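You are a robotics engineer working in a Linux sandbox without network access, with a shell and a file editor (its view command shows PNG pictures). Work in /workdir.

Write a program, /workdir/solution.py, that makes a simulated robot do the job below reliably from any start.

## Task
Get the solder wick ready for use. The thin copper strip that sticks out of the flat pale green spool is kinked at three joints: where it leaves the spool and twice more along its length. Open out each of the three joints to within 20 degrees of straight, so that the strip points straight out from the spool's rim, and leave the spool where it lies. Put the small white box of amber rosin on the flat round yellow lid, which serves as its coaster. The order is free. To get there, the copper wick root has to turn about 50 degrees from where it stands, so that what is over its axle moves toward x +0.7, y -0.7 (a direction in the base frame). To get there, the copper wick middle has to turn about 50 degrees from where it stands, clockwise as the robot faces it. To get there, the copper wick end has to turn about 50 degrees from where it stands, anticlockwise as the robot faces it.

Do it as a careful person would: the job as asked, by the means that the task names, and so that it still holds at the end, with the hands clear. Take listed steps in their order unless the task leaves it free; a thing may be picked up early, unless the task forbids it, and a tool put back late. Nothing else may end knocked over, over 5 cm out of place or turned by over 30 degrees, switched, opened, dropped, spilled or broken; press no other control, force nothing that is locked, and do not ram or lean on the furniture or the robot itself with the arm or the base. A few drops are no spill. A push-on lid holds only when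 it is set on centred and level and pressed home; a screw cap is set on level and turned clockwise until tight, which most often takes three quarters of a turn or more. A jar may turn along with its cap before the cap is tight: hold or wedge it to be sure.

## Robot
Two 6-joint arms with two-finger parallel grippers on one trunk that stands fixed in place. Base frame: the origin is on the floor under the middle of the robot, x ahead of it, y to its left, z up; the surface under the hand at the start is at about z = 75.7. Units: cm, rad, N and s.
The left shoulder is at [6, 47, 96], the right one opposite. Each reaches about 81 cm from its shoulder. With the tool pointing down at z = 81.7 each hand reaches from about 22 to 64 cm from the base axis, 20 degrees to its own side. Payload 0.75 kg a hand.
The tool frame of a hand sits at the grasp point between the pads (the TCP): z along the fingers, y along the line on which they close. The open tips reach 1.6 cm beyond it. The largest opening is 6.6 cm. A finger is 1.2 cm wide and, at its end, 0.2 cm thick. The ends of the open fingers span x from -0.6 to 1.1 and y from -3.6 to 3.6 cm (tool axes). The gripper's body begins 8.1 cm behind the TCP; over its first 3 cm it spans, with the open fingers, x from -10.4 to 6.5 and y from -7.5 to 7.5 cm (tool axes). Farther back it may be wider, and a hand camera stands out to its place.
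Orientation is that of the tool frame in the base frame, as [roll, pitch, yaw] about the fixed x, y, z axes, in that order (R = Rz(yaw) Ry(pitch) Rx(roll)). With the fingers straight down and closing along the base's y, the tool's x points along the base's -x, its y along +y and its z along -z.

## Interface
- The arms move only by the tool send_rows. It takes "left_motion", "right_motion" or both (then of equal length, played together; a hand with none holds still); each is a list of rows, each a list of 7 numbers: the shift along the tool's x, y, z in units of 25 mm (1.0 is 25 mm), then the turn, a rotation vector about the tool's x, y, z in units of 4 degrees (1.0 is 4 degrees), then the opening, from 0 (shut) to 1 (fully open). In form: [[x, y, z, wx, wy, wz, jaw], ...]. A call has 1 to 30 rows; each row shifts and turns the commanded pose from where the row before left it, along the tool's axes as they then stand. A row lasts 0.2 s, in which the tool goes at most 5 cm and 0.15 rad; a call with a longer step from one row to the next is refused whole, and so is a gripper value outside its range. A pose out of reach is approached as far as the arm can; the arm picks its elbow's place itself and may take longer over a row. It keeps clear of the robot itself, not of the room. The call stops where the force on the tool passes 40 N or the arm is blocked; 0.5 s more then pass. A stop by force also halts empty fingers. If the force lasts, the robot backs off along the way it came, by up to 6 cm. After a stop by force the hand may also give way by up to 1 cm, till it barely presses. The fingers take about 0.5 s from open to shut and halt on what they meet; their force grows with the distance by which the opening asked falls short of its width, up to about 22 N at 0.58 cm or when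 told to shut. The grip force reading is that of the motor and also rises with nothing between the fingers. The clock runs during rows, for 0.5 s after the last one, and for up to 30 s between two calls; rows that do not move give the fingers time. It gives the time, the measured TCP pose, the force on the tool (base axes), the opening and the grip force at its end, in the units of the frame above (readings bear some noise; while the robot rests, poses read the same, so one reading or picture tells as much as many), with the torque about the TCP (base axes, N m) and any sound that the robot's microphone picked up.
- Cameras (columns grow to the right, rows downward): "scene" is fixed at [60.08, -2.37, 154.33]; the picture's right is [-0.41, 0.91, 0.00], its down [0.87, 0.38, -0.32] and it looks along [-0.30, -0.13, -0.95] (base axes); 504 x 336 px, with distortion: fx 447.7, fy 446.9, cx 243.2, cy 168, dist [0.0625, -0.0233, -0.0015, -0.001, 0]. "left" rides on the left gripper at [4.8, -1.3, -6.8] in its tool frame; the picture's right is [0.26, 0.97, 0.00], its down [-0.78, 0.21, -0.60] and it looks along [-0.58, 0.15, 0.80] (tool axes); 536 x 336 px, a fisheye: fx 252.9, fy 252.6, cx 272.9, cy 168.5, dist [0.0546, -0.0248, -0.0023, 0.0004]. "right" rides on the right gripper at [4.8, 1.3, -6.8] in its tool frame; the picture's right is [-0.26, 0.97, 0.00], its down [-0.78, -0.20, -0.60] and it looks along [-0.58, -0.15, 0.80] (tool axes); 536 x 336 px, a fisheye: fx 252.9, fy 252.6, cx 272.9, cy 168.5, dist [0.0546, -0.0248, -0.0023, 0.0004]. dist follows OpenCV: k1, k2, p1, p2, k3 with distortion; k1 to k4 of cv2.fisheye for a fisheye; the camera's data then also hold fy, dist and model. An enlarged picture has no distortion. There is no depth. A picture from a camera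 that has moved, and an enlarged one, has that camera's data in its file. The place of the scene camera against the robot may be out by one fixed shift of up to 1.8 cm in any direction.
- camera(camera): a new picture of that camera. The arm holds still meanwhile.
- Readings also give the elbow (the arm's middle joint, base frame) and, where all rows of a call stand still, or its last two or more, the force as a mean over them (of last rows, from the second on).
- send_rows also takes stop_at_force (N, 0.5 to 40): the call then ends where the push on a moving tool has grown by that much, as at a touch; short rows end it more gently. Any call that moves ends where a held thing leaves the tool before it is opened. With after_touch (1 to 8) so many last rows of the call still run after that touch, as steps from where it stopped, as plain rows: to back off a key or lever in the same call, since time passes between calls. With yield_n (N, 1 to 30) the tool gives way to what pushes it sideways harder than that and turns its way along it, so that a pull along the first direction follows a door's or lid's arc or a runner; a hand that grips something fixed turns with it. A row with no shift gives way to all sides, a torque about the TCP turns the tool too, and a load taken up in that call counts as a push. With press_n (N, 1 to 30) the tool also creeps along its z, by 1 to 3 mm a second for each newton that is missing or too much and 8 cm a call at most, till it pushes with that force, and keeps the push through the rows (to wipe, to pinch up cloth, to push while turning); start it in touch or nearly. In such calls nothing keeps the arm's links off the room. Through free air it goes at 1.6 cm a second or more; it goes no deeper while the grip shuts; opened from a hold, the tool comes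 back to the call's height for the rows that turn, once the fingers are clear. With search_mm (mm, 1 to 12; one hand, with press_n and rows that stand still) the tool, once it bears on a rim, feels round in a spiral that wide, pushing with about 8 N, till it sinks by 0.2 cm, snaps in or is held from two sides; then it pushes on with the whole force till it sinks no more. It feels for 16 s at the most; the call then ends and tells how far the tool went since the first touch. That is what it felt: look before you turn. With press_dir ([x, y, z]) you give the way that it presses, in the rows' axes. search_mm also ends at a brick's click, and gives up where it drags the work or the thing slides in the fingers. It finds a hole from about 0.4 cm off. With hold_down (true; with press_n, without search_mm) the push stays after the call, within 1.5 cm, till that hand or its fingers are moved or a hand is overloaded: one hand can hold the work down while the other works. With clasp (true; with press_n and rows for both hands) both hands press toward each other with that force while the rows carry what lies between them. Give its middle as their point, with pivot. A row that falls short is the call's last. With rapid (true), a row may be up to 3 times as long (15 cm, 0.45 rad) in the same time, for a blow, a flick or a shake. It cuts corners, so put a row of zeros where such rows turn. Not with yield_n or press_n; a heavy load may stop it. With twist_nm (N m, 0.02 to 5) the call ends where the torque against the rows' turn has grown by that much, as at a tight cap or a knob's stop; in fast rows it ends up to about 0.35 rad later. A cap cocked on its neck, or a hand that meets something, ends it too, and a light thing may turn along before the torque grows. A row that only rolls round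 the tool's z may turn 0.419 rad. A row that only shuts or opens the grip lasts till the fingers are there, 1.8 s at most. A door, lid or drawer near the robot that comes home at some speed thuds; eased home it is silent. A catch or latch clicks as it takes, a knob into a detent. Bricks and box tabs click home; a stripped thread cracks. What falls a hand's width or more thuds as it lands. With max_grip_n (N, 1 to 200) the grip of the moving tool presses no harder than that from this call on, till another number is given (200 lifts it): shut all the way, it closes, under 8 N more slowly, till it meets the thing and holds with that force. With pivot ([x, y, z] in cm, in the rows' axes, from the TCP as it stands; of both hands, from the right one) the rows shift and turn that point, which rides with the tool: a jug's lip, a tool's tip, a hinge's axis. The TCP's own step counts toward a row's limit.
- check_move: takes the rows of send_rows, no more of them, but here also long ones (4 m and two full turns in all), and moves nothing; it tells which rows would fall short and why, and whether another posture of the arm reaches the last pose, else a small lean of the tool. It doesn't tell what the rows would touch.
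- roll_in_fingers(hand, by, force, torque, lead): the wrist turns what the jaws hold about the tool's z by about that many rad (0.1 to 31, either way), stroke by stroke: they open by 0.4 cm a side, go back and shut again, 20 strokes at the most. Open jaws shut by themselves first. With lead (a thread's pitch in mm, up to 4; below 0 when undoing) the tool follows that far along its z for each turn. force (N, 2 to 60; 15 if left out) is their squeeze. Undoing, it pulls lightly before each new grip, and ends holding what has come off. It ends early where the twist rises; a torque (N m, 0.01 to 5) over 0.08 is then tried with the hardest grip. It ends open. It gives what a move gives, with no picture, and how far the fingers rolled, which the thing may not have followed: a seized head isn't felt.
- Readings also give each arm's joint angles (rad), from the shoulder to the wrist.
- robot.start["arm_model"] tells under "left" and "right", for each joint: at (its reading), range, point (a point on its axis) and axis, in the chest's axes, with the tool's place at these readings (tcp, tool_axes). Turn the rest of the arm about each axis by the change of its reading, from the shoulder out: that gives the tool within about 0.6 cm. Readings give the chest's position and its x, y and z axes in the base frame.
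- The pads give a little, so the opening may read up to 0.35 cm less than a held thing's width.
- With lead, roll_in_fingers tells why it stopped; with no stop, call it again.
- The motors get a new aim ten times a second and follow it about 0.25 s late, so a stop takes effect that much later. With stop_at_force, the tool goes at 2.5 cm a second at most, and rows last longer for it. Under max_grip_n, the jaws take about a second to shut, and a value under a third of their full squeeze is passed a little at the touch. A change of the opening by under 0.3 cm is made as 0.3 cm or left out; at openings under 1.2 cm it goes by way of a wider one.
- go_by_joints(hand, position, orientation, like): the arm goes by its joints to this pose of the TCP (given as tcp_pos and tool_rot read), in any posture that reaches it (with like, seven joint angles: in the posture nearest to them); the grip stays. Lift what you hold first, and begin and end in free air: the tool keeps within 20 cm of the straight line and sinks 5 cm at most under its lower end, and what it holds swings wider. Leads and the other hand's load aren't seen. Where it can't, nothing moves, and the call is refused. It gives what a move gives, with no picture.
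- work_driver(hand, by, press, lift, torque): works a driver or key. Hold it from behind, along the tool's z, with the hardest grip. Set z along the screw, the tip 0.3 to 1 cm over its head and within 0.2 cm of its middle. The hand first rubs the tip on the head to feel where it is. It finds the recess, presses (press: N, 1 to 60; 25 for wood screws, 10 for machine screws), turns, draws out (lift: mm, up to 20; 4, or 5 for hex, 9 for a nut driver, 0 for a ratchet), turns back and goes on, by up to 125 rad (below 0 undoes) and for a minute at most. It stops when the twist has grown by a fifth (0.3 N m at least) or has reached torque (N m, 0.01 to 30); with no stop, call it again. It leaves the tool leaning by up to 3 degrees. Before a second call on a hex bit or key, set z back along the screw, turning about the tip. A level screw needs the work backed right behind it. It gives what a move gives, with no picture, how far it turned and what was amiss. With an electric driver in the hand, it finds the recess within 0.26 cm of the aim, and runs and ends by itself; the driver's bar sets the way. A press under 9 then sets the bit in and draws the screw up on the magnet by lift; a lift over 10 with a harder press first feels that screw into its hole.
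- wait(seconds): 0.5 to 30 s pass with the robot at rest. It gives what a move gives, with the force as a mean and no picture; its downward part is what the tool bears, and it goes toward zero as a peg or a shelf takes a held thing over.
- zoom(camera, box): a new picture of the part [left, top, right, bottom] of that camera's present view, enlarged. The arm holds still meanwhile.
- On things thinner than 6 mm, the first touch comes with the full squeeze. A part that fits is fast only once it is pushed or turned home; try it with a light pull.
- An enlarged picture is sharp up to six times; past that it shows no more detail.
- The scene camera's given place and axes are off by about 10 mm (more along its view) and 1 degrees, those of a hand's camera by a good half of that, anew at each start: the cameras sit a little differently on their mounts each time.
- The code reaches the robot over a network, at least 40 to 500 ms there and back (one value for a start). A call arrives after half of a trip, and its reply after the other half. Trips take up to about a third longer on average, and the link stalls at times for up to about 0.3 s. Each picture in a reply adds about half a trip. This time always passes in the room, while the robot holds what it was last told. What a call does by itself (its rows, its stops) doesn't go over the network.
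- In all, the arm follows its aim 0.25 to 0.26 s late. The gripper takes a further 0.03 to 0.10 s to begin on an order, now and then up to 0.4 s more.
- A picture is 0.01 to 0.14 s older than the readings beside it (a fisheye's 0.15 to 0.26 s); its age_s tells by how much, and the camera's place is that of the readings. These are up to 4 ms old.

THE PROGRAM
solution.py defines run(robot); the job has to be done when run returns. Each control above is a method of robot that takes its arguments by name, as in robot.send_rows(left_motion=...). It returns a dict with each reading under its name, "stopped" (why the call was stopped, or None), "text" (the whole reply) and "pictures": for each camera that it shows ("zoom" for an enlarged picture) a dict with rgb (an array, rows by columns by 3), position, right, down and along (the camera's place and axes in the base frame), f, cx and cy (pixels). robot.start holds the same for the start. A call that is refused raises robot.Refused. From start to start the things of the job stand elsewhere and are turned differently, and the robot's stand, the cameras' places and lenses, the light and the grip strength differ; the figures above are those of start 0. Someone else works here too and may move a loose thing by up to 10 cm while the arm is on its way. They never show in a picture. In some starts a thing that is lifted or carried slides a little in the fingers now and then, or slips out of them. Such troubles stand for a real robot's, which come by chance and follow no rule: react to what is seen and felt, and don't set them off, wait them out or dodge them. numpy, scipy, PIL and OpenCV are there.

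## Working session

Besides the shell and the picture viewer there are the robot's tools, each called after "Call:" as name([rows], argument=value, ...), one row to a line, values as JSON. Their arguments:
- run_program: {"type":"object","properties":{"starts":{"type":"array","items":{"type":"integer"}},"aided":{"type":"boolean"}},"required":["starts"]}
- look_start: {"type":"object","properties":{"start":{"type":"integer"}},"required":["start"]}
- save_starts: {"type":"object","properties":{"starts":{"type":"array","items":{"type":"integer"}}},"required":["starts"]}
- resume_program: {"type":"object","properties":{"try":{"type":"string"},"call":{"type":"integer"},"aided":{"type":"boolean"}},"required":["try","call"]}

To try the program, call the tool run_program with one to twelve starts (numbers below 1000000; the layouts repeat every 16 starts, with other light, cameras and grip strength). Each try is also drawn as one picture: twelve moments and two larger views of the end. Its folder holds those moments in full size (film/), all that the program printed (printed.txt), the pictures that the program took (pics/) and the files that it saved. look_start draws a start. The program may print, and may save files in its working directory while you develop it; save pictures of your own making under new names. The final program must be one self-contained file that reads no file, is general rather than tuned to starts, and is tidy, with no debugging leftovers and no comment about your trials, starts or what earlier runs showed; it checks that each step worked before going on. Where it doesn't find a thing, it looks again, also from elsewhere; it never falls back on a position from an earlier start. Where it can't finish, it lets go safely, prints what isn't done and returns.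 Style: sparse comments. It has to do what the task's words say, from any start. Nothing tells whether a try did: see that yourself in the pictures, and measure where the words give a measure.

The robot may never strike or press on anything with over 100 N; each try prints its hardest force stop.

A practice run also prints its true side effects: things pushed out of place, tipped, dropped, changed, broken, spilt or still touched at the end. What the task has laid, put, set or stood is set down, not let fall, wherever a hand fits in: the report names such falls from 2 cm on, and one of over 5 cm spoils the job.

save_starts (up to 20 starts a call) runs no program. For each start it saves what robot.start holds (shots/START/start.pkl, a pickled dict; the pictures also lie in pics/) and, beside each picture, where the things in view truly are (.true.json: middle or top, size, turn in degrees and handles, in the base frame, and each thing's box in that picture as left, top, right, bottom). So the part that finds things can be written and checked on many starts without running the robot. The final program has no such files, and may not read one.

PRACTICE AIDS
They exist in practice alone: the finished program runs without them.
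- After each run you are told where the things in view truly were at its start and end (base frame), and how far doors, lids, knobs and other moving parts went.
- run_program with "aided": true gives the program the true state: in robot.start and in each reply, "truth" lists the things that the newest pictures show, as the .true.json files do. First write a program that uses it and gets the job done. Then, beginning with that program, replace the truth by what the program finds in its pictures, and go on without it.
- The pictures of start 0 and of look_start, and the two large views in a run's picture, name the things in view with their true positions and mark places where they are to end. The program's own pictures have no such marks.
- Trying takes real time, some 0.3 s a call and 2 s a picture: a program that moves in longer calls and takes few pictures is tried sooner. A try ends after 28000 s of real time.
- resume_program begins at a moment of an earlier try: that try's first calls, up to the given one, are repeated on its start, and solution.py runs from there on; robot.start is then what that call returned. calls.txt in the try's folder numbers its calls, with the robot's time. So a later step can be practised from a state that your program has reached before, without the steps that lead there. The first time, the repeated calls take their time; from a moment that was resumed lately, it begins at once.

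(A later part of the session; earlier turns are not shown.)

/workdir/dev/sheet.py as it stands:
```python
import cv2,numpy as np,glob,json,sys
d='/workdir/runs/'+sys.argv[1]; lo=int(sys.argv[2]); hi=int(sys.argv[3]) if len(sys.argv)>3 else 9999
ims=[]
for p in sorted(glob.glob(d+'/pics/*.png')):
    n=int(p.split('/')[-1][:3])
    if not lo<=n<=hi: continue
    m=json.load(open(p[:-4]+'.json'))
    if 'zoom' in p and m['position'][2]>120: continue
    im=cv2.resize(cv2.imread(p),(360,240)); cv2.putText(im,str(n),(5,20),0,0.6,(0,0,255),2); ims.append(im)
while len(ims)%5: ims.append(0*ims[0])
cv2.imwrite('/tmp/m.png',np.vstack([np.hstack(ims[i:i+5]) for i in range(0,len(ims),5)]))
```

Call:
run_program(starts=[180,160,165,178,175])

```text
start 180: the program ran to its end; ended at 539 s after 416 calls; force stops 0; side effects: none; picture: runs/037_start180/film.png
truly, at the start (base frame, cm): copper wick root middle [38.5, -13.3, 75.9], turned to 49.9 degrees (shut -60.0, open 60.0); copper wick middle middle [39.4, -14.2, 76.5], turned to -50.0 degrees (shut -60.0, open 60.0); copper wick end middle [40.3, -15.2, 77.2], turned to 50.0 degrees (shut -60.0, open 60.0); rosin box middle [47.1, -16.3, 76.1], turned -48.0 degrees; flux tub lid middle [53.3, -5.0, 75.4], turned -90.0 degrees; microscope cord middle [53.3, -42.0, 85.1]; microscope head middle [31.2, -50.0, 104.8], slid to -0.01 (shut -2.0, open 2.0); battery cell pack middle [48.0, -39.4, 78.2], turned -90.0 degrees; solder wick spool middle [37.0, -11.0, 75.4], turned -90.0 degrees; heat tape roll middle [46.9, -39.5, 77.0], turned -90.0 degrees; flux paste tub middle [36.1, -37.2, 77.8], turned 71.0 degrees; dust blower middle [31.8, -44.7, 78.8]; microscope plug middle [67.5, -32.5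, 79.2], turned -90.0 degrees; speakers drawer middle [67.6, 1.3, 86.1], slid to 0.0 (shut 0.0, open 9.5); grey chip middle [34.6, -54.2, 76.1], turned -94.0 degrees; cameras drawer middle [67.6, 8.0, 86.1], slid to 0.0 (shut 0.0, open 9.5)
truly, at the end (base frame, cm): copper wick root middle [38.3, -14.1, 75.2], turned to -9.7 degrees (shut -60.0, open 60.0); copper wick middle middle [39.4, -15.2, 75.0], turned to 9.7 degrees (shut -60.0, open 60.0); copper wick end middle [40.5, -16.5, 75.0], turned to 0.1 degrees (shut -60.0, open 60.0); rosin box middle [53.3, -5.4, 77.0], turned 10.0 degrees; flux tub lid middle [53.5, -5.3, 75.4], turned -90.0 degrees; solder wick spool middle [36.6, -11.7, 75.4], turned -90.0 degrees; flux paste tub middle [36.1, -37.2, 77.8], turned 71.0 degrees; microscope head middle [31.2, -50.0, 104.8], slid to -0.01 (shut -2.0, open 2.0); dust blower middle [31.8, -44.7, 78.8]; ring light switch middle [37.9, -46.2, 102.2], turned to 44.0 degrees (shut 0.0, open 44.0); heat tape roll middle [46.9, -39.5, 77.0], turned -90.0 degrees; battery cell pack middle [48.0, -39.4, 78.2], turned -90.0 degrees
truly, parts that move: copper wick root turns from -60 (shut) to 60 (open) degrees: 49.9 at the start, -10.1 to 49.9 on the way, -9.7 at the end; copper wick middle turns from -60 (shut) to 60 (open) degrees: -50 at the start, -52.7 to 11.3 on the way, 9.7 at the end; copper wick end turns from -60 (shut) to 60 (open) degrees: 50 at the start, 0.1 to 50 on the way, 0.1 at the end; microscope head slides from -20 (shut) to 20 (open) mm: -0.1 at the start, -0.1 to -0.1 on the way, -0.1 at the end; speakers drawer slides from 0 (shut) to 95 (open) mm: 0 at the start, 0 to 0 on the way, 0 at the end; cameras drawer slides from 0 (shut) to 95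 (open) mm: 0 at the start, 0 to 0 on the way, 0 at the end; ports drawer slides from 0 (shut) to 95 (open) mm: 0 at the start, 0 to 0 on the way, 0 at the end; ring light switch turns from 0 (shut) to 44 (open) degrees: 44 at the start, 44 to 44 on the way, 44 at the end
[293] Looking again: the right camera does not find the lid where it was
[416] The strip is straight and the box stands on the lid.

start 160: the program ran to its end; ended at 442 s after 335 calls; force stops 0; side effects: none; picture: runs/037_start160/film.png
truly, at the start (base frame, cm): rosin box middle [59.2, -17.9, 76.1], turned 27.0 degrees; flux tub lid middle [54.0, -0.6, 75.4], turned -90.0 degrees; ring light switch middle [43.0, -46.1, 102.3], turned to 44.0 degrees (shut 0.0, open 44.0); microscope head middle [36.2, -50.0, 104.8], slid to -0.0 (shut -2.0, open 2.0); flux paste tub middle [42.0, -37.5, 77.8], turned 105.0 degrees; microscope cord middle [58.3, -41.9, 85.1]; battery cell pack middle [53.0, -39.3, 78.2], turned -90.0 degrees; dust blower middle [36.8, -44.6, 78.8]; heat tape roll middle [51.9, -39.5, 77.0], turned -90.0 degrees; solder wick spool middle [42.0, -11.0, 75.4], turned -90.0 degrees; grey chip middle [39.6, -54.2, 76.1], turned -94.0 degrees; green chip middle [40.8, -55.6, 76.1], turned -94.0 degrees; solder paste jar middle [36.6, -58.0, 77.5], turned 10.0 degrees; paste jar lid middle [43.5, -58.1, 76.4], turned -90.0 degrees; microscope plug middle [72.5, -32.5, 79.2], turned -90.0 degrees; ports drawer middle [68.3, -7.6, 86.1], slid to 0.0 (shut 0.0, open 9.5)
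truly, at the end (base frame, cm): rosin box middle [54.6, -1.3, 77.0], turned 33.0 degrees; flux tub lid middle [54.0, -0.8, 75.4], turned -90.0 degrees; solder wick spool middle [41.6, -10.8, 75.4], turned -91.0 degrees; microscope head middle [36.2, -50.0, 104.8], slid to -0.0 (shut -2.0, open 2.0); dust blower middle [36.8, -44.6, 78.8]; flux paste tub middle [42.0, -37.5, 77.8], turned 105.0 degrees; ring light switch middle [43.0, -46.1, 102.3], turned to 44.0 degrees (shut 0.0, open 44.0)
truly, parts that move: ring light switch turns from 0 (shut) to 44 (open) degrees: 44 at the start, 44 to 44 on the way, 44 at the end; microscope head slides from -20 (shut) to 20 (open) mm: -0 at the start, -0 to -0 on the way, -0 at the end; ports drawer slides from 0 (shut) to 95 (open) mm: 0 at the start, 0 to 0 on the way, 0 at the end; speakers drawer slides from 0 (shut) to 95 (open) mm: 0 at the start, 0 to 0 on the way, 0 at the end; motors drawer slides from 0 (shut) to 95 (open) mm: 0 at the start, 0 to 0 on the way, 0 at the end; copper wick root turns from -60 (shut) to 60 (open) degrees: 49.9 at the start, -9.8 to 49.9 on the way, -9.7 at the end; copper wick middle turns from -60 (shut) to 60 (open) degrees: -50 at the start, -51.1 to 9.9 on the way, 9.7 at the end; copper wick end turns from -60 (shut) to 60 (open) degrees: 50 at the start, 3.3 to 50 on the way, 3.3 at the end
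[213] Looking again: the right camera does not find the lid where it was
[335] The strip is straight and the box stands on the lid.

start 165: the program ran to its end; ended at 481 s after 408 calls; force stops 0; side effects: none; picture: runs/037_start165/film.png
truly, at the start (base frame, cm): rosin box middle [57.7, -20.1, 76.1], turned 74.0 degrees; flux tub lid middle [56.0, -5.0, 75.4], turned -90.0 degrees; flux paste tub middle [46.9, -36.4, 77.8], turned 164.0 degrees; microscope head middle [41.2, -50.0, 104.8], slid to -0.0 (shut -2.0, open 2.0); dust blower middle [41.8, -44.6, 78.8]; zoom knob middle [37.2, -52.3, 99.7], turned to 0.0 degrees (shut 0.0, open 270.0); solder wick spool middle [47.0, -11.0, 75.4], turned -90.0 degrees; ring light thumbscrew middle [38.8, -54.3, 97.1], turned to -0.0 degrees (shut 0.0, open 360.0); battery cell pack middle [58.0, -39.3, 78.2], turned -90.0 degrees; heat tape roll middle [56.9, -39.5, 77.0], turned -90.0 degrees; microscope cord middle [63.3, -41.9, 85.1]; focus knob middle [51.1, -57.6, 96.5], turned to -0.2 degrees (shut -300.0, open 300.0); grey chip middle [44.6, -54.2, 76.1], turned -94.0 degrees; speakers drawer middle [70.3, 1.3, 86.1], slid to 0.0 (shut 0.0, open 9.5); cameras drawer middle [70.3, 8.0, 86.1], slid to 0.0 (shut 0.0, open 9.5); green chip middle [45.8, -55.6, 76.1], turned -94.0 degrees
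truly, at the end (base frame, cm): rosin box middle [56.3, -4.3, 77.0], turned 102.0 degrees; flux tub lid middle [56.1, -4.9, 75.4], turned -90.0 degrees; solder wick spool middle [46.8, -11.3, 75.4], turned -91.0 degrees; microscope head middle [41.2, -50.0, 104.8], slid to -0.0 (shut -2.0, open 2.0); dust blower middle [41.8, -44.6, 78.8]; flux paste tub middle [46.9, -36.4, 77.8], turned 164.0 degrees
truly, parts that move: microscope head slides from -20 (shut) to 20 (open) mm: -0 at the start, -0 to -0 on the way, -0 at the end; zoom knob turns from 0 (shut) to 270 (open) degrees: 0 at the start, 0 to 0 on the way, 0 at the end; ring light thumbscrew turns from 0 (shut) to 360 (open) degrees: -0 at the start, -0 to -0 on the way, -0 at the end; focus knob turns from -300 (shut) to 300 (open) degrees: -0.2 at the start, -0.2 to -0.2 on the way, -0.2 at the end; speakers drawer slides from 0 (shut) to 95 (open) mm: 0 at the start, 0 to 0 on the way, 0 at the end; cameras drawer slides from 0 (shut) to 95 (open) mm: 0 at the start, 0 to 0 on the way, 0 at the end; motors drawer slides from 0 (shut) to 95 (open) mm: 0 at the start, 0 to 0 on the way, 0 at the end; shields drawer slides from 0 (shut) to 95 (open) mm: 0 at the start, 0 to 0 on the way, 0 at the end
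[157] Looking again: the right camera lost the box
[287] Looking again: the right camera does not find the lid where it was
[408] The strip is straight and the box stands on the lid.

start 178: the program ran to its end; ended at 503 s after 356 calls; force stops 0; side effects: none; picture: runs/037_start178/film.png
truly, at the start (base frame, cm): rosin box middle [60.0, 5.8, 76.1], turned -143.0 degrees; flux tub lid middle [59.0, 14.4, 75.4], turned -90.0 degrees; microscope head middle [41.2, -35.0, 104.8], slid to -0.0 (shut -2.0, open 2.0); zoom knob middle [37.2, -37.3, 99.7], turned to 0.0 degrees (shut 0.0, open 270.0); flux paste tub middle [44.6, -20.2, 77.8], turned -153.0 degrees; solder wick spool middle [47.0, 4.0, 75.4], turned -90.0 degrees; dust blower middle [41.8, -29.6, 78.8]; battery cell pack middle [58.0, -24.3, 78.2], turned -90.0 degrees; heat tape roll middle [56.9, -24.5, 77.0], turned -90.0 degrees; microscope cord middle [63.3, -26.9, 85.1]; grey chip middle [44.6, -39.2, 76.1], turned -94.0 degrees; solder paste jar middle [41.6, -43.0, 77.5], turned 10.0 degrees; motors drawer middle [73.3, 14.1, 86.1], slid to 0.0 (shut 0.0, open 9.5); speakers drawer middle [73.3, 20.8, 86.1], slid to 0.0 (shut 0.0, open 9.5); ports drawer middle [73.3, 7.4, 86.1], slid to 0.0 (shut 0.0, open 9.5); paste jar lid middle [48.5, -43.1, 76.4], turned -90.0 degrees
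truly, at the end (base frame, cm): rosin box middle [59.5, 14.6, 77.0], turned -101.0 degrees; flux tub lid middle [59.1, 14.3, 75.4], turned -90.0 degrees; zoom knob middle [37.2, -37.3, 99.7], turned to 0.0 degrees (shut 0.0, open 270.0); ring light thumbscrew middle [38.8, -39.3, 97.1], turned to -0.0 degrees (shut 0.0, open 360.0); microscope head middle [41.2, -35.0, 104.8], slid to -0.0 (shut -2.0, open 2.0); dust blower middle [41.8, -29.6, 78.8]; flux paste tub middle [44.6, -20.2, 77.8], turned -153.0 degrees; soldering iron middle [32.1, -49.5, 76.4], turned 180.0 degrees; solder paste jar middle [41.6, -43.0, 77.5], turned 10.0 degrees; solder wick spool middle [46.7, 4.3, 75.4], turned -87.0 degrees; grey chip middle [44.6, -39.2, 76.1], turned -94.0 degrees
truly, parts that move: microscope head slides from -20 (shut) to 20 (open) mm: -0 at the start, -0 to -0 on the way, -0 at the end; zoom knob turns from 0 (shut) to 270 (open) degrees: 0 at the start, 0 to 0 on the way, 0 at the end; motors drawer slides from 0 (shut) to 95 (open) mm: 0 at the start, 0 to 0 on the way, 0 at the end; speakers drawer slides from 0 (shut) to 95 (open) mm: 0 at the start, 0 to 0 on the way, 0 at the end; ports drawer slides from 0 (shut) to 95 (open) mm: 0 at the start, 0 to 0 on the way, 0 at the end; copper wick root turns from -60 (shut) to 60 (open) degrees: 49.9 at the start, -9.8 to 49.9 on the way, -9.1 at the end; copper wick middle turns from -60 (shut) to 60 (open) degrees: -50 at the start, -58.4 to 11.1 on the way, 8.5 at the end; copper wick end turns from -60 (shut) to 60 (open) degrees: 50 at the start, 0.4 to 50 on the way, 0.4 at the end
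[236] Looking again: the left camera does not find the lid where it was
[356] The strip is straight and the box stands on the lid.

start 175: the program ran to its end; ended at 446 s after 355 calls; force stops 0; side effects: none; picture: runs/037_start175/film.png
truly, at the start (base frame, cm): copper wick root middle [43.5, 6.8, 75.9], turned to 49.9 degrees (shut -60.0, open 60.0); copper wick middle middle [44.4, 5.8, 76.5], turned to -50.0 degrees (shut -60.0, open 60.0); copper wick end middle [45.3, 4.8, 77.2], turned to 50.0 degrees (shut -60.0, open 60.0); rosin box middle [52.6, 7.8, 76.1], turned -156.0 degrees; flux tub lid middle [49.7, 15.0, 75.4], turned -90.0 degrees; ring light switch middle [43.0, -26.1, 102.3], turned to 44.0 degrees (shut 0.0, open 44.0); microscope head middle [36.2, -30.0, 104.8], slid to -0.0 (shut -2.0, open 2.0); zoom knob middle [32.2, -32.3, 99.7], turned to 0.0 degrees (shut 0.0, open 270.0); cameras drawer middle [64.0, 28.0, 86.1], slid to 0.0 (shut 0.0, open 9.5); speakers drawer middle [64.0, 21.3, 86.1], slid to 0.0 (shut 0.0, open 9.5); flux paste tub middle [37.8, -15.3, 77.8], turned -9.0 degrees; chips drawer middle [64.0, 28.0, 81.4], slid to 0.0 (shut 0.0, open 9.5); shields drawer middle [64.0, 21.3, 81.4], slid to 0.0 (shut 0.0, open 9.5); motors drawer middle [64.0, 14.6, 86.1], slid to 0.0 (shut 0.0, open 9.5); dust blower middle [36.8, -24.6, 78.8]; parts cabinet middle [64.8, 18.0, 82.2], turned -90.0 degrees
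truly, at the end (base frame, cm): copper wick root middle [43.4, 7.1, 75.2], turned to -9.6 degrees (shut -60.0, open 60.0); copper wick middle middle [44.5, 6.0, 75.0], turned to 9.6 degrees (shut -60.0, open 60.0); copper wick end middle [45.6, 4.7, 75.0], turned to -0.1 degrees (shut -60.0, open 60.0); rosin box middle [50.0, 15.2, 77.0], turned -179.0 degrees; flux tub lid middle [49.8, 14.9, 75.4], turned -90.0 degrees; microscope head middle [36.2, -30.0, 104.8], slid to -0.0 (shut -2.0, open 2.0); ring light switch middle [43.0, -26.1, 102.3], turned to 44.0 degrees (shut 0.0, open 44.0); dust blower middle [36.8, -24.6, 78.8]; flux paste tub middle [37.8, -15.3, 77.8], turned -9.0 degrees; solder paste jar middle [36.6, -38.0, 77.5], turned 10.0 degrees; soldering iron middle [27.1, -44.5, 76.4], turned 180.0 degrees; solder wick spool middle [41.7, 9.5, 75.4], turned -89.0 degrees; grey chip middle [39.6, -34.2, 76.1], turned -94.0 degrees; green chip middle [40.8, -35.6, 76.1], turned -94.0 degrees; phone main board middle [34.5, -48.8, 77.3], turned -64.0 degrees; paste jar lid middle [43.5, -38.1, 76.4], turned -90.0 degrees
truly, parts that move: copper wick root turns from -60 (shut) to 60 (open) degrees: 49.9 at the start, -10 to 49.9 on the way, -9.6 at the end; copper wick middle turns from -60 (shut) to 60 (open) degrees: -50 at the start, -51 to 10.6 on the way, 9.6 at the end; copper wick end turns from -60 (shut) to 60 (open) degrees: 50 at the start, -0.1 to 50 on the way, -0.1 at the end; ring light switch turns from 0 (shut) to 44 (open) degrees: 44 at the start, 44 to 44 on the way, 44 at the end; microscope head slides from -20 (shut) to 20 (open) mm: -0 at the start, -0 to -0 on the way, -0 at the end; zoom knob turns from 0 (shut) to 270 (open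) degrees: 0 at the start, 0 to 0 on the way, 0 at the end; cameras drawer slides from 0 (shut) to 95 (open) mm: 0 at the start, 0 to 0 on the way, 0 at the end; speakers drawer slides from 0 (shut) to 95 (open) mm: 0 at the start, 0 to 0 on the way, 0 at the end
[241] Looking again: the left camera does not find the lid where it was
[355] The strip is straight and the box stands on the lid.
```

```bash
cd /workdir/dev; for s in 180 160 165 178 175; do echo "== $s"; grep -c "hand" ../runs/037_start$s/trace.txt; grep -E "NONE|max force|grasp" ../runs/037_start$s/trace.txt | cut -c1-110; done; grep -E "(box|lid) hand" ../runs/037_start180/trace.txt | head -14; python3 sheet.py 037_start180 150 330
```

```text
== 180
41
220 grasp 1.98 [ 0.08 -0.02 -0.18]
355 grasp 1.99 [-0.13  0.12 -0.06]
416 max force 257 [16.5 19.  -8.5] spare 5.97
== 160
35
145 grasp 1.97 [0.07 0.08 0.05]
275 grasp 1.95 [0.06 0.08 0.03]
335 max force 310 [19.4 20.8 -8.1] spare 4.99
== 165
41
145 sight 20 box hand NONE
149 sight 21 box hand NONE
155 sight 22 box hand NONE
219 grasp 4.78 [-0.13  0.11  0.03]
349 grasp 4.78 [ 0.01  0.11 -0.01]
408 max force 253 [17.  20.6 -7.4] spare 5.82
== 178
35
182 grasp 4.88 [0.05 0.15 0.12]
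299 grasp 4.97 [-0.02 -0.07  0.02]
356 max force 305 [ 24.1 -17.6  -6.7] spare 5.29
== 175
37
187 grasp 1.96 [-0.02  0.03  0.  ]
273 sight 38 box hand NONE
302 grasp 1.96 [-0.06 -0.01 -0.09]
355 max force 30 [ 18.7 -20.4  -3.8] spare 6.36
169 sight 23 box hand [-0.85 -0.62 -0.17] -3
173 sight 24 box hand [-0.71 -0.56 -0.26] -2
179 sight 25 box hand [-0.74 -0.54 -0.11] -2
186 sight 26 box hand [ 0.05  0.05 -0.22] 0
190 sight 27 box hand [ 0.08  0.1  -0.27] 0
196 sight 28 box hand [ 0.16  0.26 -0.11] -1
201 sight 29 box hand [-0.11 -0.09 -0.11] -1
205 sight 30 box hand [-0.1  -0.24 -0.24] 1
211 sight 31 box hand [-0.26 -0.19 -0.13] 1
242 sight 32 lid hand [0.24 0.32 0.08] 0
246 sight 33 lid hand [ 0.24  0.21 -0.01] 0
252 sight 34 lid hand [0.29 0.23 0.09] 0
304 sight 38 box hand [-0.02 -0.05 -0.2 ] -3
308 sight 39 box hand [ 0.3   0.13 -0.16] -4
```

View /tmp/m.png

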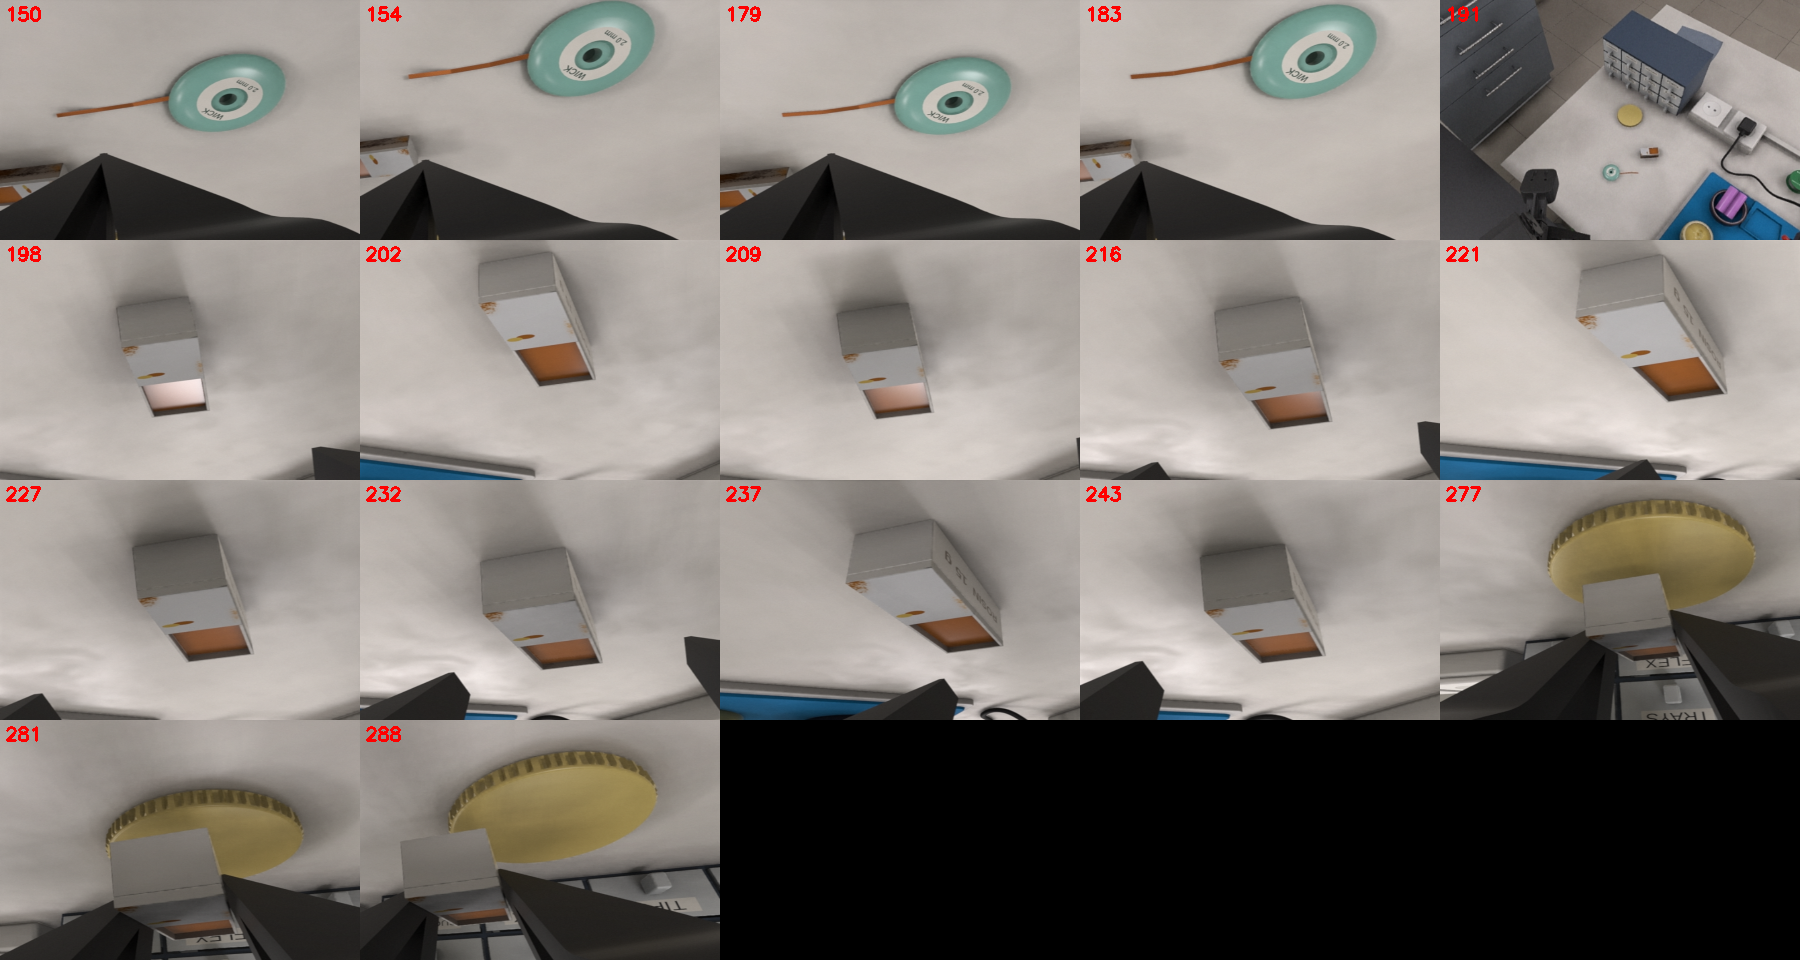

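```bash
cd /workdir/dev; ./mk.sh p1.py p2.py p3.py p4.py p5.py p6.py; cp /workdir/solution.py final_b.py; md5sum /workdir/solution.py; awk '{ if (length($0)>m) m=length($0) } END {print m}' /workdir/solution.py; grep -nE "open\(|pickle|truth|import " /workdir/solution.py
```

```text
1194 /workdir/solution.py
f845366c55e57698da40d3414c769744  /workdir/solution.py
115
5:import itertools
7:import cv2
8:import numpy as np
9:from scipy.spatial.transform import Rotation
```

Call:
run_program(starts=[188,189,190,191,192,193,194,195])

```text
start 188: the program ran to its end; ended at 217 s after 185 calls; force stops 0; side effects: none; picture: runs/038_start188/film.png
truly, at the start (base frame, cm): copper wick end middle [45.3, -15.2, 77.2], turned to 50.0 degrees (shut -60.0, open 60.0); rosin box middle [42.5, -17.6, 76.1], turned -67.0 degrees; flux tub lid middle [51.1, -5.0, 75.4], turned -90.0 degrees; microscope head middle [36.2, -50.0, 104.8], slid to -0.0 (shut -2.0, open 2.0); zoom knob middle [32.2, -52.3, 99.7], turned to 0.0 degrees (shut 0.0, open 270.0); flux paste tub middle [34.6, -36.1, 77.8], turned -6.0 degrees; ring light thumbscrew middle [33.8, -54.3, 97.1], turned to -0.0 degrees (shut 0.0, open 360.0); dust blower middle [36.8, -44.7, 78.8]; solder wick spool middle [42.0, -11.0, 75.4], turned -90.0 degrees; cameras drawer middle [65.4, 8.0, 86.1], slid to 0.0 (shut 0.0, open 9.5); speakers drawer middle [65.4, 1.3, 86.1], slid to 0.0 (shut 0.0, open 9.5); battery cell pack middle [53.0, -39.3, 78.2], turned -90.0 degrees; heat tape roll middle [51.9, -39.5, 77.0], turned -90.0 degrees; microscope cord middle [58.3, -41.9, 85.1]; motors drawer middle [65.4, -5.4, 86.1], slid to 0.0 (shut 0.0, open 9.5); chips drawer middle [65.4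, 8.0, 81.4], slid to 0.0 (shut 0.0, open 9.5)
truly, at the end (base frame, cm): copper wick end middle [45.6, -15.6, 75.0], turned to 0.8 degrees (shut -60.0, open 60.0); rosin box middle [51.4, -5.2, 77.0], turned -9.0 degrees; flux tub lid middle [51.2, -4.9, 75.4], turned -90.0 degrees; flux paste tub middle [34.6, -36.1, 77.8], turned -6.0 degrees; solder wick spool middle [41.5, -10.9, 75.4], turned -87.0 degrees; microscope head middle [36.2, -50.0, 104.8], slid to -0.0 (shut -2.0, open 2.0); dust blower middle [36.8, -44.7, 78.8]; ring light switch middle [42.9, -46.2, 102.3], turned to 44.0 degrees (shut 0.0, open 44.0)
truly, parts that move: copper wick end turns from -60 (shut) to 60 (open) degrees: 50 at the start, 0.8 to 50 on the way, 0.8 at the end; microscope head slides from -20 (shut) to 20 (open) mm: -0 at the start, -0 to -0 on the way, -0 at the end; zoom knob turns from 0 (shut) to 270 (open) degrees: 0 at the start, 0 to 0 on the way, 0 at the end; ring light thumbscrew turns from 0 (shut) to 360 (open) degrees: -0 at the start, -0 to -0 on the way, -0 at the end; cameras drawer slides from 0 (shut) to 95 (open) mm: 0 at the start, 0 to 0 on the way, 0 at the end; speakers drawer slides from 0 (shut) to 95 (open) mm: 0 at the start, 0 to 0 on the way, 0 at the end; motors drawer slides from 0 (shut) to 95 (open) mm: 0 at the start, 0 to 0 on the way, 0 at the end; chips drawer slides from 0 (shut) to 95 (open) mm: 0 at the start, 0 to 0 on the way, 0 at the end
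The strip is straight and the box stands on the lid.

start 189: the program ran to its end; ended at 246 s after 182 calls; force stops 0; side effects: none; picture: runs/038_start189/film.png
truly, at the start (base frame, cm): copper wick end middle [50.3, -5.2, 77.2], turned to 50.0 degrees (shut -60.0, open 60.0); rosin box middle [57.0, -14.3, 76.1], turned -171.0 degrees; flux tub lid middle [56.0, 5.0, 75.4], turned -90.0 degrees; microscope head middle [41.2, -40.0, 104.8], slid to -0.0 (shut -2.0, open 2.0); zoom knob middle [37.2, -42.3, 99.7], turned to 0.0 degrees (shut 0.0, open 270.0); flux paste tub middle [41.4, -25.8, 77.8], turned 23.0 degrees; dust blower middle [41.8, -34.6, 78.8]; battery cell pack middle [58.0, -29.3, 78.2], turned -90.0 degrees; microscope cord middle [63.3, -31.9, 85.1]; heat tape roll middle [56.9, -29.5, 77.0], turned -90.0 degrees; solder wick spool middle [47.0, -1.0, 75.4], turned -90.0 degrees; grey chip middle [44.6, -44.2, 76.1], turned -94.0 degrees; green chip middle [45.8, -45.6, 76.1], turned -94.0 degrees; solder paste jar middle [41.6, -48.0, 77.5], turned 10.0 degrees; paste jar lid middle [48.5, -48.1, 76.4], turned -90.0 degrees; cameras drawer middle [70.3, 18.0, 86.1], slid to 0.0 (shut 0.0, open 9.5)
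truly, at the end (base frame, cm): copper wick end middle [51.2, -5.7, 75.1], turned to 9.9 degrees (shut -60.0, open 60.0); rosin box middle [56.8, 5.8, 77.0], turned -145.0 degrees; flux tub lid middle [56.2, 5.2, 75.4], turned -90.0 degrees; zoom knob middle [37.2, -42.3, 99.7], turned to 0.0 degrees (shut 0.0, open 270.0); flux paste tub middle [41.4, -25.8, 77.8], turned 23.0 degrees; microscope head middle [41.2, -40.0, 104.8], slid to -0.0 (shut -2.0, open 2.0); dust blower middle [41.8, -34.6, 78.8]
truly, parts that move: copper wick end turns from -60 (shut) to 60 (open) degrees: 50 at the start, 9.9 to 50 on the way, 9.9 at the end; microscope head slides from -20 (shut) to 20 (open) mm: -0 at the start, -0 to -0 on the way, -0 at the end; zoom knob turns from 0 (shut) to 270 (open) degrees: 0 at the start, 0 to 0 on the way, 0 at the end; cameras drawer slides from 0 (shut) to 95 (open) mm: 0 at the start, 0 to 0 on the way, 0 at the end; copper wick root turns from -60 (shut) to 60 (open) degrees: 49.9 at the start, -7.2 to 49.9 on the way, -5.4 at the end; copper wick middle turns from -60 (shut) to 60 (open) degrees: -50 at the start, -51.8 to 4.6 on the way, 1.1 at the end; ports drawer slides from 0 (shut) to 95 (open) mm: 0 at the start, 0 to 0 on the way, 0 at the end; keys drawer slides from 0 (shut) to 95 (open) mm: 0 at the start, 0 to 0 on the way, 0 at the end
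The strip is straight and the box stands on the lid.

start 190: the program ran to its end; ended at 231 s after 156 calls; force stops 0; side effects: none; picture: runs/038_start190/film.png
truly, at the start (base frame, cm): rosin box middle [48.2, 4.0, 76.1], turned 21.0 degrees; flux tub lid middle [57.8, 10.0, 75.4], turned -90.0 degrees; ring light switch middle [43.0, -31.1, 102.3], turned to 44.0 degrees (shut 0.0, open 44.0); microscope head middle [36.2, -35.0, 104.8], slid to -0.0 (shut -2.0, open 2.0); flux paste tub middle [42.1, -22.3, 77.8], turned -83.0 degrees; zoom knob middle [32.2, -37.3, 99.7], turned to 0.0 degrees (shut 0.0, open 270.0); solder wick spool middle [42.0, 4.0, 75.4], turned -90.0 degrees; ring light thumbscrew middle [33.8, -39.3, 97.1], turned to -0.0 degrees (shut 0.0, open 360.0); dust blower middle [36.8, -29.6, 78.8]; battery cell pack middle [53.0, -24.3, 78.2], turned -90.0 degrees; heat tape roll middle [51.9, -24.5, 77.0], turned -90.0 degrees; microscope cord middle [58.3, -26.9, 85.1]; focus knob middle [46.1, -42.6, 96.5], turned to -0.2 degrees (shut -300.0, open 300.0); grey chip middle [39.6, -39.2, 76.1], turned -94.0 degrees; green chip middle [40.8, -40.6, 76.1], turned -94.0 degrees; solder paste jar middle [36.6, -43.0, 77.5], turned 10.0 degrees
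truly, at the end (base frame, cm): rosin box middle [58.1, 10.0, 77.0], turned -12.0 degrees; flux tub lid middle [58.0, 9.9, 75.4], turned -90.0 degrees; zoom knob middle [32.2, -37.3, 99.7], turned to 0.0 degrees (shut 0.0, open 270.0); microscope head middle [36.2, -35.0, 104.8], slid to -0.0 (shut -2.0, open 2.0); ring light switch middle [43.0, -31.1, 102.3], turned to 44.0 degrees (shut 0.0, open 44.0); dust blower middle [36.8, -29.6, 78.8]; flux paste tub middle [42.1, -22.3, 77.8], turned -83.0 degrees; solder wick spool middle [41.5, 4.4, 75.4], turned -88.0 degrees; solder paste jar middle [36.6, -43.0, 77.5], turned 10.0 degrees; grey chip middle [39.6, -39.2, 76.1], turned -94.0 degrees; soldering iron middle [27.1, -49.5, 76.4], turned 180.0 degrees; focus knob middle [46.1, -42.6, 96.5], turned to -0.2 degrees (shut -300.0, open 300.0); green chip middle [40.8, -40.6, 76.1], turned -94.0 degrees
truly, parts that move: ring light switch turns from 0 (shut) to 44 (open) degrees: 44 at the start, 44 to 44 on the way, 44 at the end; microscope head slides from -20 (shut) to 20 (open) mm: -0 at the start, -0 to -0 on the way, -0 at the end; zoom knob turns from 0 (shut) to 270 (open) degrees: 0 at the start, 0 to 0 on the way, 0 at the end; ring light thumbscrew turns from 0 (shut) to 360 (open) degrees: -0 at the start, -0 to -0 on the way, -0 at the end; focus knob turns from -300 (shut) to 300 (open) degrees: -0.2 at the start, -0.2 to -0.2 on the way, -0.2 at the end; motors drawer slides from 0 (shut) to 95 (open) mm: 0 at the start, 0 to 0 on the way, 0 at the end; speakers drawer slides from 0 (shut) to 95 (open) mm: 0 at the start, 0 to 0 on the way, 0 at the end; copper wick root turns from -60 (shut) to 60 (open) degrees: 49.9 at the start, -9.7 to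 49.9 on the way, -9.1 at the end
The strip is straight and the box stands on the lid.

start 191: the program ran to its end; ended at 193 s after 150 calls; force stops 0; side effects: none; picture: runs/038_start191/film.png
truly, at the start (base frame, cm): rosin box middle [52.6, 7.8, 76.1], turned -156.0 degrees; flux tub lid middle [49.7, 15.0, 75.4], turned -90.0 degrees; ring light switch middle [42.9, -26.2, 102.3], turned to 44.0 degrees (shut 0.0, open 44.0); microscope head middle [36.2, -30.0, 104.8], slid to -0.0 (shut -2.0, open 2.0); zoom knob middle [32.2, -32.3, 99.7], turned to 0.0 degrees (shut 0.0, open 270.0); flux paste tub middle [37.8, -15.3, 77.8], turned -9.0 degrees; ring light thumbscrew middle [33.8, -34.3, 97.1], turned to -0.0 degrees (shut 0.0, open 360.0); solder wick spool middle [42.0, 9.0, 75.4], turned -90.0 degrees; dust blower middle [36.8, -24.7, 78.8]; speakers drawer middle [64.0, 21.3, 86.1], slid to 0.0 (shut 0.0, open 9.5); cameras drawer middle [64.0, 28.0, 86.1], slid to 0.0 (shut 0.0, open 9.5); motors drawer middle [64.0, 14.6, 86.1], slid to 0.0 (shut 0.0, open 9.5); shields drawer middle [64.0, 21.3, 81.4], slid to 0.0 (shut 0.0, open 9.5); chips drawer middle [64.0, 28.0, 81.4], slid to 0.0 (shut 0.0, open 9.5); trays drawer middle [64.0, 14.6, 81.4], slid to 0.0 (shut 0.0, open 9.5); battery cell pack middle [53.0, -19.3, 78.2], turned -90.0 degrees
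truly, at the end (base frame, cm): rosin box middle [49.9, 15.0, 77.0], turned -179.0 degrees; flux tub lid middle [49.7, 15.1, 75.4], turned -90.0 degrees; microscope head middle [36.2, -30.0, 104.8], slid to -0.0 (shut -2.0, open 2.0); ring light switch middle [42.9, -26.2, 102.3], turned to 44.0 degrees (shut 0.0, open 44.0); dust blower middle [36.8, -24.7, 78.8]; flux paste tub middle [37.8, -15.3, 77.8], turned -9.0 degrees; solder paste jar middle [36.6, -38.0, 77.5], turned 10.0 degrees; soldering iron middle [27.1, -44.5, 76.4], turned 180.0 degrees; solder wick spool middle [41.6, 9.6, 75.4], turned -88.0 degrees; grey chip middle [39.6, -34.2, 76.1], turned -94.0 degrees; green chip middle [40.8, -35.6, 76.1], turned -94.0 degrees; phone main board middle [34.4, -48.8, 77.3], turned -64.0 degrees; paste jar lid middle [43.5, -38.1, 76.4], turned -90.0 degrees; board holder middle [36.0, -47.7, 76.9], turned -64.0 degrees; holder jaw middle [37.1, -47.1, 77.1], slid to -0.01 (shut -0.3, open 0.8)
truly, parts that move: ring light switch turns from 0 (shut) to 44 (open) degrees: 44 at the start, 44 to 44 on the way, 44 at the end; microscope head slides from -20 (shut) to 20 (open) mm: -0 at the start, -0 to -0 on the way, -0 at the end; zoom knob turns from 0 (shut) to 270 (open) degrees: 0 at the start, 0 to 0 on the way, 0 at the end; ring light thumbscrew turns from 0 (shut) to 360 (open) degrees: -0 at the start, -0 to -0 on the way, -0 at the end; speakers drawer slides from 0 (shut) to 95 (open) mm: 0 at the start, 0 to 0 on the way, 0 at the end; cameras drawer slides from 0 (shut) to 95 (open) mm: 0 at the start, 0 to 0 on the way, 0 at the end; motors drawer slides from 0 (shut) to 95 (open) mm: 0 at the start, 0 to 0 on the way, 0 at the end; shields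 drawer slides from 0 (shut) to 95 (open) mm: 0 at the start, 0 to 0 on the way, 0 at the end
The strip is straight and the box stands on the lid.

start 192: the program ran to its end; ended at 204 s after 180 calls; force stops 0; side effects: none; picture: runs/038_start192/film.png
truly, at the start (base frame, cm): copper wick middle middle [44.4, -14.2, 76.5], turned to -50.0 degrees (shut -60.0, open 60.0); rosin box middle [59.2, -17.9, 76.1], turned 27.0 degrees; flux tub lid middle [54.0, -0.6, 75.4], turned -90.0 degrees; ring light switch middle [43.0, -46.1, 102.3], turned to 44.0 degrees (shut 0.0, open 44.0); microscope head middle [36.2, -50.0, 104.8], slid to -0.0 (shut -2.0, open 2.0); microscope cord middle [58.3, -41.9, 85.1]; flux paste tub middle [42.0, -37.5, 77.8], turned 105.0 degrees; battery cell pack middle [53.0, -39.3, 78.2], turned -90.0 degrees; solder wick spool middle [42.0, -11.0, 75.4], turned -90.0 degrees; dust blower middle [36.8, -44.6, 78.8]; heat tape roll middle [51.9, -39.5, 77.0], turned -90.0 degrees; grey chip middle [39.6, -54.2, 76.1], turned -94.0 degrees; green chip middle [40.8, -55.6, 76.1], turned -94.0 degrees; motors drawer middle [68.3, -0.9, 86.1], slid to 0.0 (shut 0.0, open 9.5); speakers drawer middle [68.3, 5.8, 86.1], slid to 0.0 (shut 0.0, open 9.5); solder paste jar middle [36.6, -58.0, 77.5], turned 10.0 degrees
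truly, at the end (base frame, cm): rosin box middle [54.6, -0.6, 77.0], turned 21.0 degrees; flux tub lid middle [54.1, -0.6, 75.4], turned -89.0 degrees; solder wick spool middle [41.8, -11.1, 75.4], turned -88.0 degrees; microscope head middle [36.2, -50.0, 104.8], slid to -0.0 (shut -2.0, open 2.0); dust blower middle [36.8, -44.6, 78.8]; flux paste tub middle [42.0, -37.5, 77.8], turned 105.0 degrees; ring light switch middle [43.0, -46.1, 102.3], turned to 44.0 degrees (shut 0.0, open 44.0)
truly, parts that move: copper wick middle turns from -60 (shut) to 60 (open) degrees: -50 at the start, -53.1 to 10.4 on the way, 8 at the end; ring light switch turns from 0 (shut) to 44 (open) degrees: 44 at the start, 44 to 44 on the way, 44 at the end; microscope head slides from -20 (shut) to 20 (open) mm: -0 at the start, -0 to -0 on the way, -0 at the end; motors drawer slides from 0 (shut) to 95 (open) mm: 0 at the start, 0 to 0 on the way, 0 at the end; speakers drawer slides from 0 (shut) to 95 (open) mm: 0 at the start, 0 to 0 on the way, 0 at the end; copper wick root turns from -60 (shut) to 60 (open) degrees: 49.9 at the start, -9.7 to 49.9 on the way, -8.8 at the end; copper wick end turns from -60 (shut) to 60 (open) degrees: 50 at the start, 0.6 to 50 on the way, 0.6 at the end; ports drawer slides from 0 (shut) to 95 (open) mm: 0 at the start, 0 to 0 on the way, 0 at the end
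The strip is straight and the box stands on the lid.

start 193: the program ran to its end; ended at 728 s after 461 calls; force stops 0; side effects: flux tub/cap was pushed out of place; picture: runs/038_start193/film.png
truly, at the start (base frame, cm): copper wick root middle [48.5, -8.3, 75.9], turned to 49.9 degrees (shut -60.0, open 60.0); copper wick middle middle [49.4, -9.2, 76.5], turned to -50.0 degrees (shut -60.0, open 60.0); rosin box middle [55.8, -6.5, 76.1], turned 11.0 degrees; flux tub lid middle [55.5, 0.0, 75.4], turned -90.0 degrees; ring light switch middle [47.9, -41.2, 102.3], turned to 44.0 degrees (shut 0.0, open 44.0); flux paste tub middle [45.8, -32.8, 77.8], turned -25.0 degrees; dust blower middle [41.8, -39.7, 78.8]; microscope head middle [41.2, -45.0, 104.8], slid to -0.0 (shut -2.0, open 2.0); battery cell pack middle [58.0, -34.4, 78.2], turned -90.0 degrees; microscope cord middle [63.3, -36.9, 85.1]; heat tape roll middle [56.9, -34.5, 77.0], turned -90.0 degrees; focus knob middle [51.1, -52.6, 96.5], turned to -0.2 degrees (shut -300.0, open 300.0); grey chip middle [44.6, -49.2, 76.1], turned -94.0 degrees; green chip middle [45.8, -50.6, 76.1], turned -94.0 degrees; solder paste jar middle [41.6, -53.0, 77.5], turned 10.0 degrees; paste jar lid middle [48.5, -53.1, 76.4], turned -90.0 degrees
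truly, at the end (base frame, cm): rosin box middle [55.7, 0.7, 76.0], turned 19.0 degrees; flux tub lid middle [55.1, 7.1, 75.4], turned -82.0 degrees; zoom knob middle [37.2, -47.3, 99.7], turned to 0.0 degrees (shut 0.0, open 270.0); dust blower middle [41.8, -39.7, 78.8]; microscope head middle [41.2, -45.0, 104.8], slid to -0.0 (shut -2.0, open 2.0); ring light thumbscrew middle [38.8, -49.3, 97.1], turned to -0.0 degrees (shut 0.0, open 360.0); flux paste tub middle [45.8, -32.8, 77.8], turned -25.0 degrees; solder wick spool middle [46.6, -6.5, 75.4], turned -92.0 degrees
truly, parts that move: copper wick root turns from -60 (shut) to 60 (open) degrees: 49.9 at the start, -9.6 to 49.9 on the way, -8.6 at the end; copper wick middle turns from -60 (shut) to 60 (open) degrees: -50 at the start, -55.5 to 10 on the way, 7.6 at the end; ring light switch turns from 0 (shut) to 44 (open) degrees: 44 at the start, 44 to 44 on the way, 44 at the end; microscope head slides from -20 (shut) to 20 (open) mm: -0 at the start, -0 to -0 on the way, -0 at the end; focus knob turns from -300 (shut) to 300 (open) degrees: -0.2 at the start, -0.2 to -0.2 on the way, -0.2 at the end; cameras drawer slides from 0 (shut) to 95 (open) mm: 0 at the start, 0 to 0 on the way, 0 at the end; speakers drawer slides from 0 (shut) to 95 (open) mm: 0 at the start, 0 to 0 on the way, 0 at the end; motors drawer slides from 0 (shut) to 95 (open) mm: 0 at the start, 0 to 0 on the way, 0 at the end
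Looking again: no camera shows the box
Looking again: no camera shows the box
Looking again: no camera shows the box
Looking again: no camera shows the box
Looking again: no camera shows the box
Looking again: no camera shows the box
Looking again: no camera shows the box
Looking again: no camera shows the box
Looking again: no camera shows the box
Looking again: no camera shows the box
Looking again: no camera shows the box
Looking again: no camera shows the box
No last look: no camera shows the box
Not done: put the box on the lid

start 194: the program ran to its end; ended at 227 s after 189 calls; force stops 0; side effects: none; picture: runs/038_start194/film.png
truly, at the start (base frame, cm): rosin box middle [60.0, 5.8, 76.1], turned -143.0 degrees; flux tub lid middle [59.0, 14.4, 75.4], turned -90.0 degrees; microscope head middle [41.2, -35.0, 104.8], slid to -0.0 (shut -2.0, open 2.0); ring light switch middle [47.9, -31.2, 102.3], turned to 44.0 degrees (shut 0.0, open 44.0); solder wick spool middle [47.0, 4.0, 75.4], turned -90.0 degrees; flux paste tub middle [44.6, -20.2, 77.8], turned -153.0 degrees; dust blower middle [41.8, -29.7, 78.8]; speakers drawer middle [73.3, 20.7, 86.1], slid to 0.0 (shut 0.0, open 9.5); motors drawer middle [73.3, 14.0, 86.1], slid to 0.0 (shut 0.0, open 9.5); cameras drawer middle [73.3, 27.4, 86.1], slid to 0.0 (shut 0.0, open 9.5); ports drawer middle [73.3, 7.3, 86.1], slid to 0.0 (shut 0.0, open 9.5); shields drawer middle [73.3, 20.7, 81.4], slid to 0.0 (shut 0.0, open 9.5); trays drawer middle [73.3, 14.0, 81.4], slid to 0.0 (shut 0.0, open 9.5); chips drawer middle [73.3, 27.4, 81.4], slid to 0.0 (shut 0.0, open 9.5); parts cabinet middle [74.2, 17.4, 82.2], turned -90.0 degrees; battery cell pack middle [58.0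, -24.4, 78.2], turned -90.0 degrees
truly, at the end (base frame, cm): rosin box middle [59.1, 14.3, 77.0], turned -89.0 degrees; flux tub lid middle [59.1, 14.4, 75.4], turned -90.0 degrees; zoom knob middle [37.2, -37.3, 99.7], turned to 0.0 degrees (shut 0.0, open 270.0); ring light thumbscrew middle [38.8, -39.3, 97.1], turned to -0.0 degrees (shut 0.0, open 360.0); microscope head middle [41.2, -35.0, 104.8], slid to -0.0 (shut -2.0, open 2.0); dust blower middle [41.8, -29.7, 78.8]; ring light switch middle [47.9, -31.2, 102.3], turned to 44.0 degrees (shut 0.0, open 44.0); flux paste tub middle [44.6, -20.2, 77.8], turned -153.0 degrees; soldering iron middle [32.1, -49.5, 76.4], turned 180.0 degrees; solder wick spool middle [46.3, 4.4, 75.4], turned -89.0 degrees; solder paste jar middle [41.6, -43.0, 77.5], turned 10.0 degrees; grey chip middle [44.6, -39.2, 76.1], turned -94.0 degrees
truly, parts that move: microscope head slides from -20 (shut) to 20 (open) mm: -0 at the start, -0 to -0 on the way, -0 at the end; ring light switch turns from 0 (shut) to 44 (open) degrees: 44 at the start, 44 to 44 on the way, 44 at the end; speakers drawer slides from 0 (shut) to 95 (open) mm: 0 at the start, 0 to 0 on the way, 0 at the end; motors drawer slides from 0 (shut) to 95 (open) mm: 0 at the start, 0 to 0 on the way, 0 at the end; cameras drawer slides from 0 (shut) to 95 (open) mm: 0 at the start, 0 to 0 on the way, 0 at the end; ports drawer slides from 0 (shut) to 95 (open) mm: 0 at the start, 0 to 0 on the way, 0 at the end; shields drawer slides from 0 (shut) to 95 (open) mm: 0 at the start, 0 to 0 on the way, 0 at the end; trays drawer slides from 0 (shut) to 95 (open) mm: 0 at the start, 0 to 0 on the way, 0 at the end
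Looking again: the left camera lost the box
The strip is straight and the box stands on the lid.

start 195: the program ran to its end; ended at 234 s after 174 calls; force stops 0; side effects: none; picture: runs/038_start195/film.png
truly, at the start (base frame, cm): rosin box middle [40.9, -5.8, 76.1], turned -147.0 degrees; flux tub lid middle [54.1, 5.0, 75.4], turned -90.0 degrees; flux paste tub middle [45.4, -25.1, 77.8], turned -159.0 degrees; microscope head middle [41.2, -40.0, 104.8], slid to -0.0 (shut -2.0, open 2.0); zoom knob middle [37.2, -42.3, 99.7], turned to 0.0 degrees (shut 0.0, open 270.0); dust blower middle [41.8, -34.7, 78.8]; ring light thumbscrew middle [38.8, -44.3, 97.1], turned to -0.0 degrees (shut 0.0, open 360.0); solder wick spool middle [47.0, -1.0, 75.4], turned -90.0 degrees; battery cell pack middle [58.0, -29.4, 78.2], turned -90.0 degrees; heat tape roll middle [56.9, -29.5, 77.0], turned -90.0 degrees; microscope cord middle [63.3, -31.9, 85.1]; grey chip middle [44.6, -44.2, 76.1], turned -94.0 degrees; ports drawer middle [68.4, -2.1, 86.1], slid to 0.0 (shut 0.0, open 9.5); speakers drawer middle [68.4, 11.3, 86.1], slid to 0.0 (shut 0.0, open 9.5); motors drawer middle [68.4, 4.6, 86.1], slid to 0.0 (shut 0.0, open 9.5); cameras drawer middle [68.4, 18.0, 86.1], slid to 0.0 (shut 0.0, open 9.5)
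truly, at the end (base frame, cm): rosin box middle [54.2, 5.1, 77.0], turned -144.0 degrees; flux tub lid middle [54.2, 4.9, 75.4], turned -90.0 degrees; zoom knob middle [37.2, -42.3, 99.7], turned to 0.0 degrees (shut 0.0, open 270.0); microscope head middle [41.2, -40.0, 104.8], slid to -0.0 (shut -2.0, open 2.0); ring light thumbscrew middle [38.8, -44.3, 97.1], turned to -0.0 degrees (shut 0.0, open 360.0); dust blower middle [41.8, -34.7, 78.8]; flux paste tub middle [45.4, -25.1, 77.8], turned -159.0 degrees; ring light switch middle [47.9, -36.2, 102.3], turned to 44.0 degrees (shut 0.0, open 44.0)
truly, parts that move: microscope head slides from -20 (shut) to 20 (open) mm: -0 at the start, -0 to -0 on the way, -0 at the end; zoom knob turns from 0 (shut) to 270 (open) degrees: 0 at the start, 0 to 0 on the way, 0 at the end; ring light thumbscrew turns from 0 (shut) to 360 (open) degrees: -0 at the start, -0 to -0 on the way, -0 at the end; ports drawer slides from 0 (shut) to 95 (open) mm: 0 at the start, 0 to 0 on the way, 0 at the end; speakers drawer slides from 0 (shut) to 95 (open) mm: 0 at the start, 0 to 0 on the way, 0 at the end; motors drawer slides from 0 (shut) to 95 (open) mm: 0 at the start, 0 to 0 on the way, 0 at the end; cameras drawer slides from 0 (shut) to 95 (open) mm: 0 at the start, 0 to 0 on the way, 0 at the end; keys drawer slides from 0 (shut) to 95 (open) mm: 0 at the start, 0 to 0 on the way, 0 at the end
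The strip is straight and the box stands on the lid.
```

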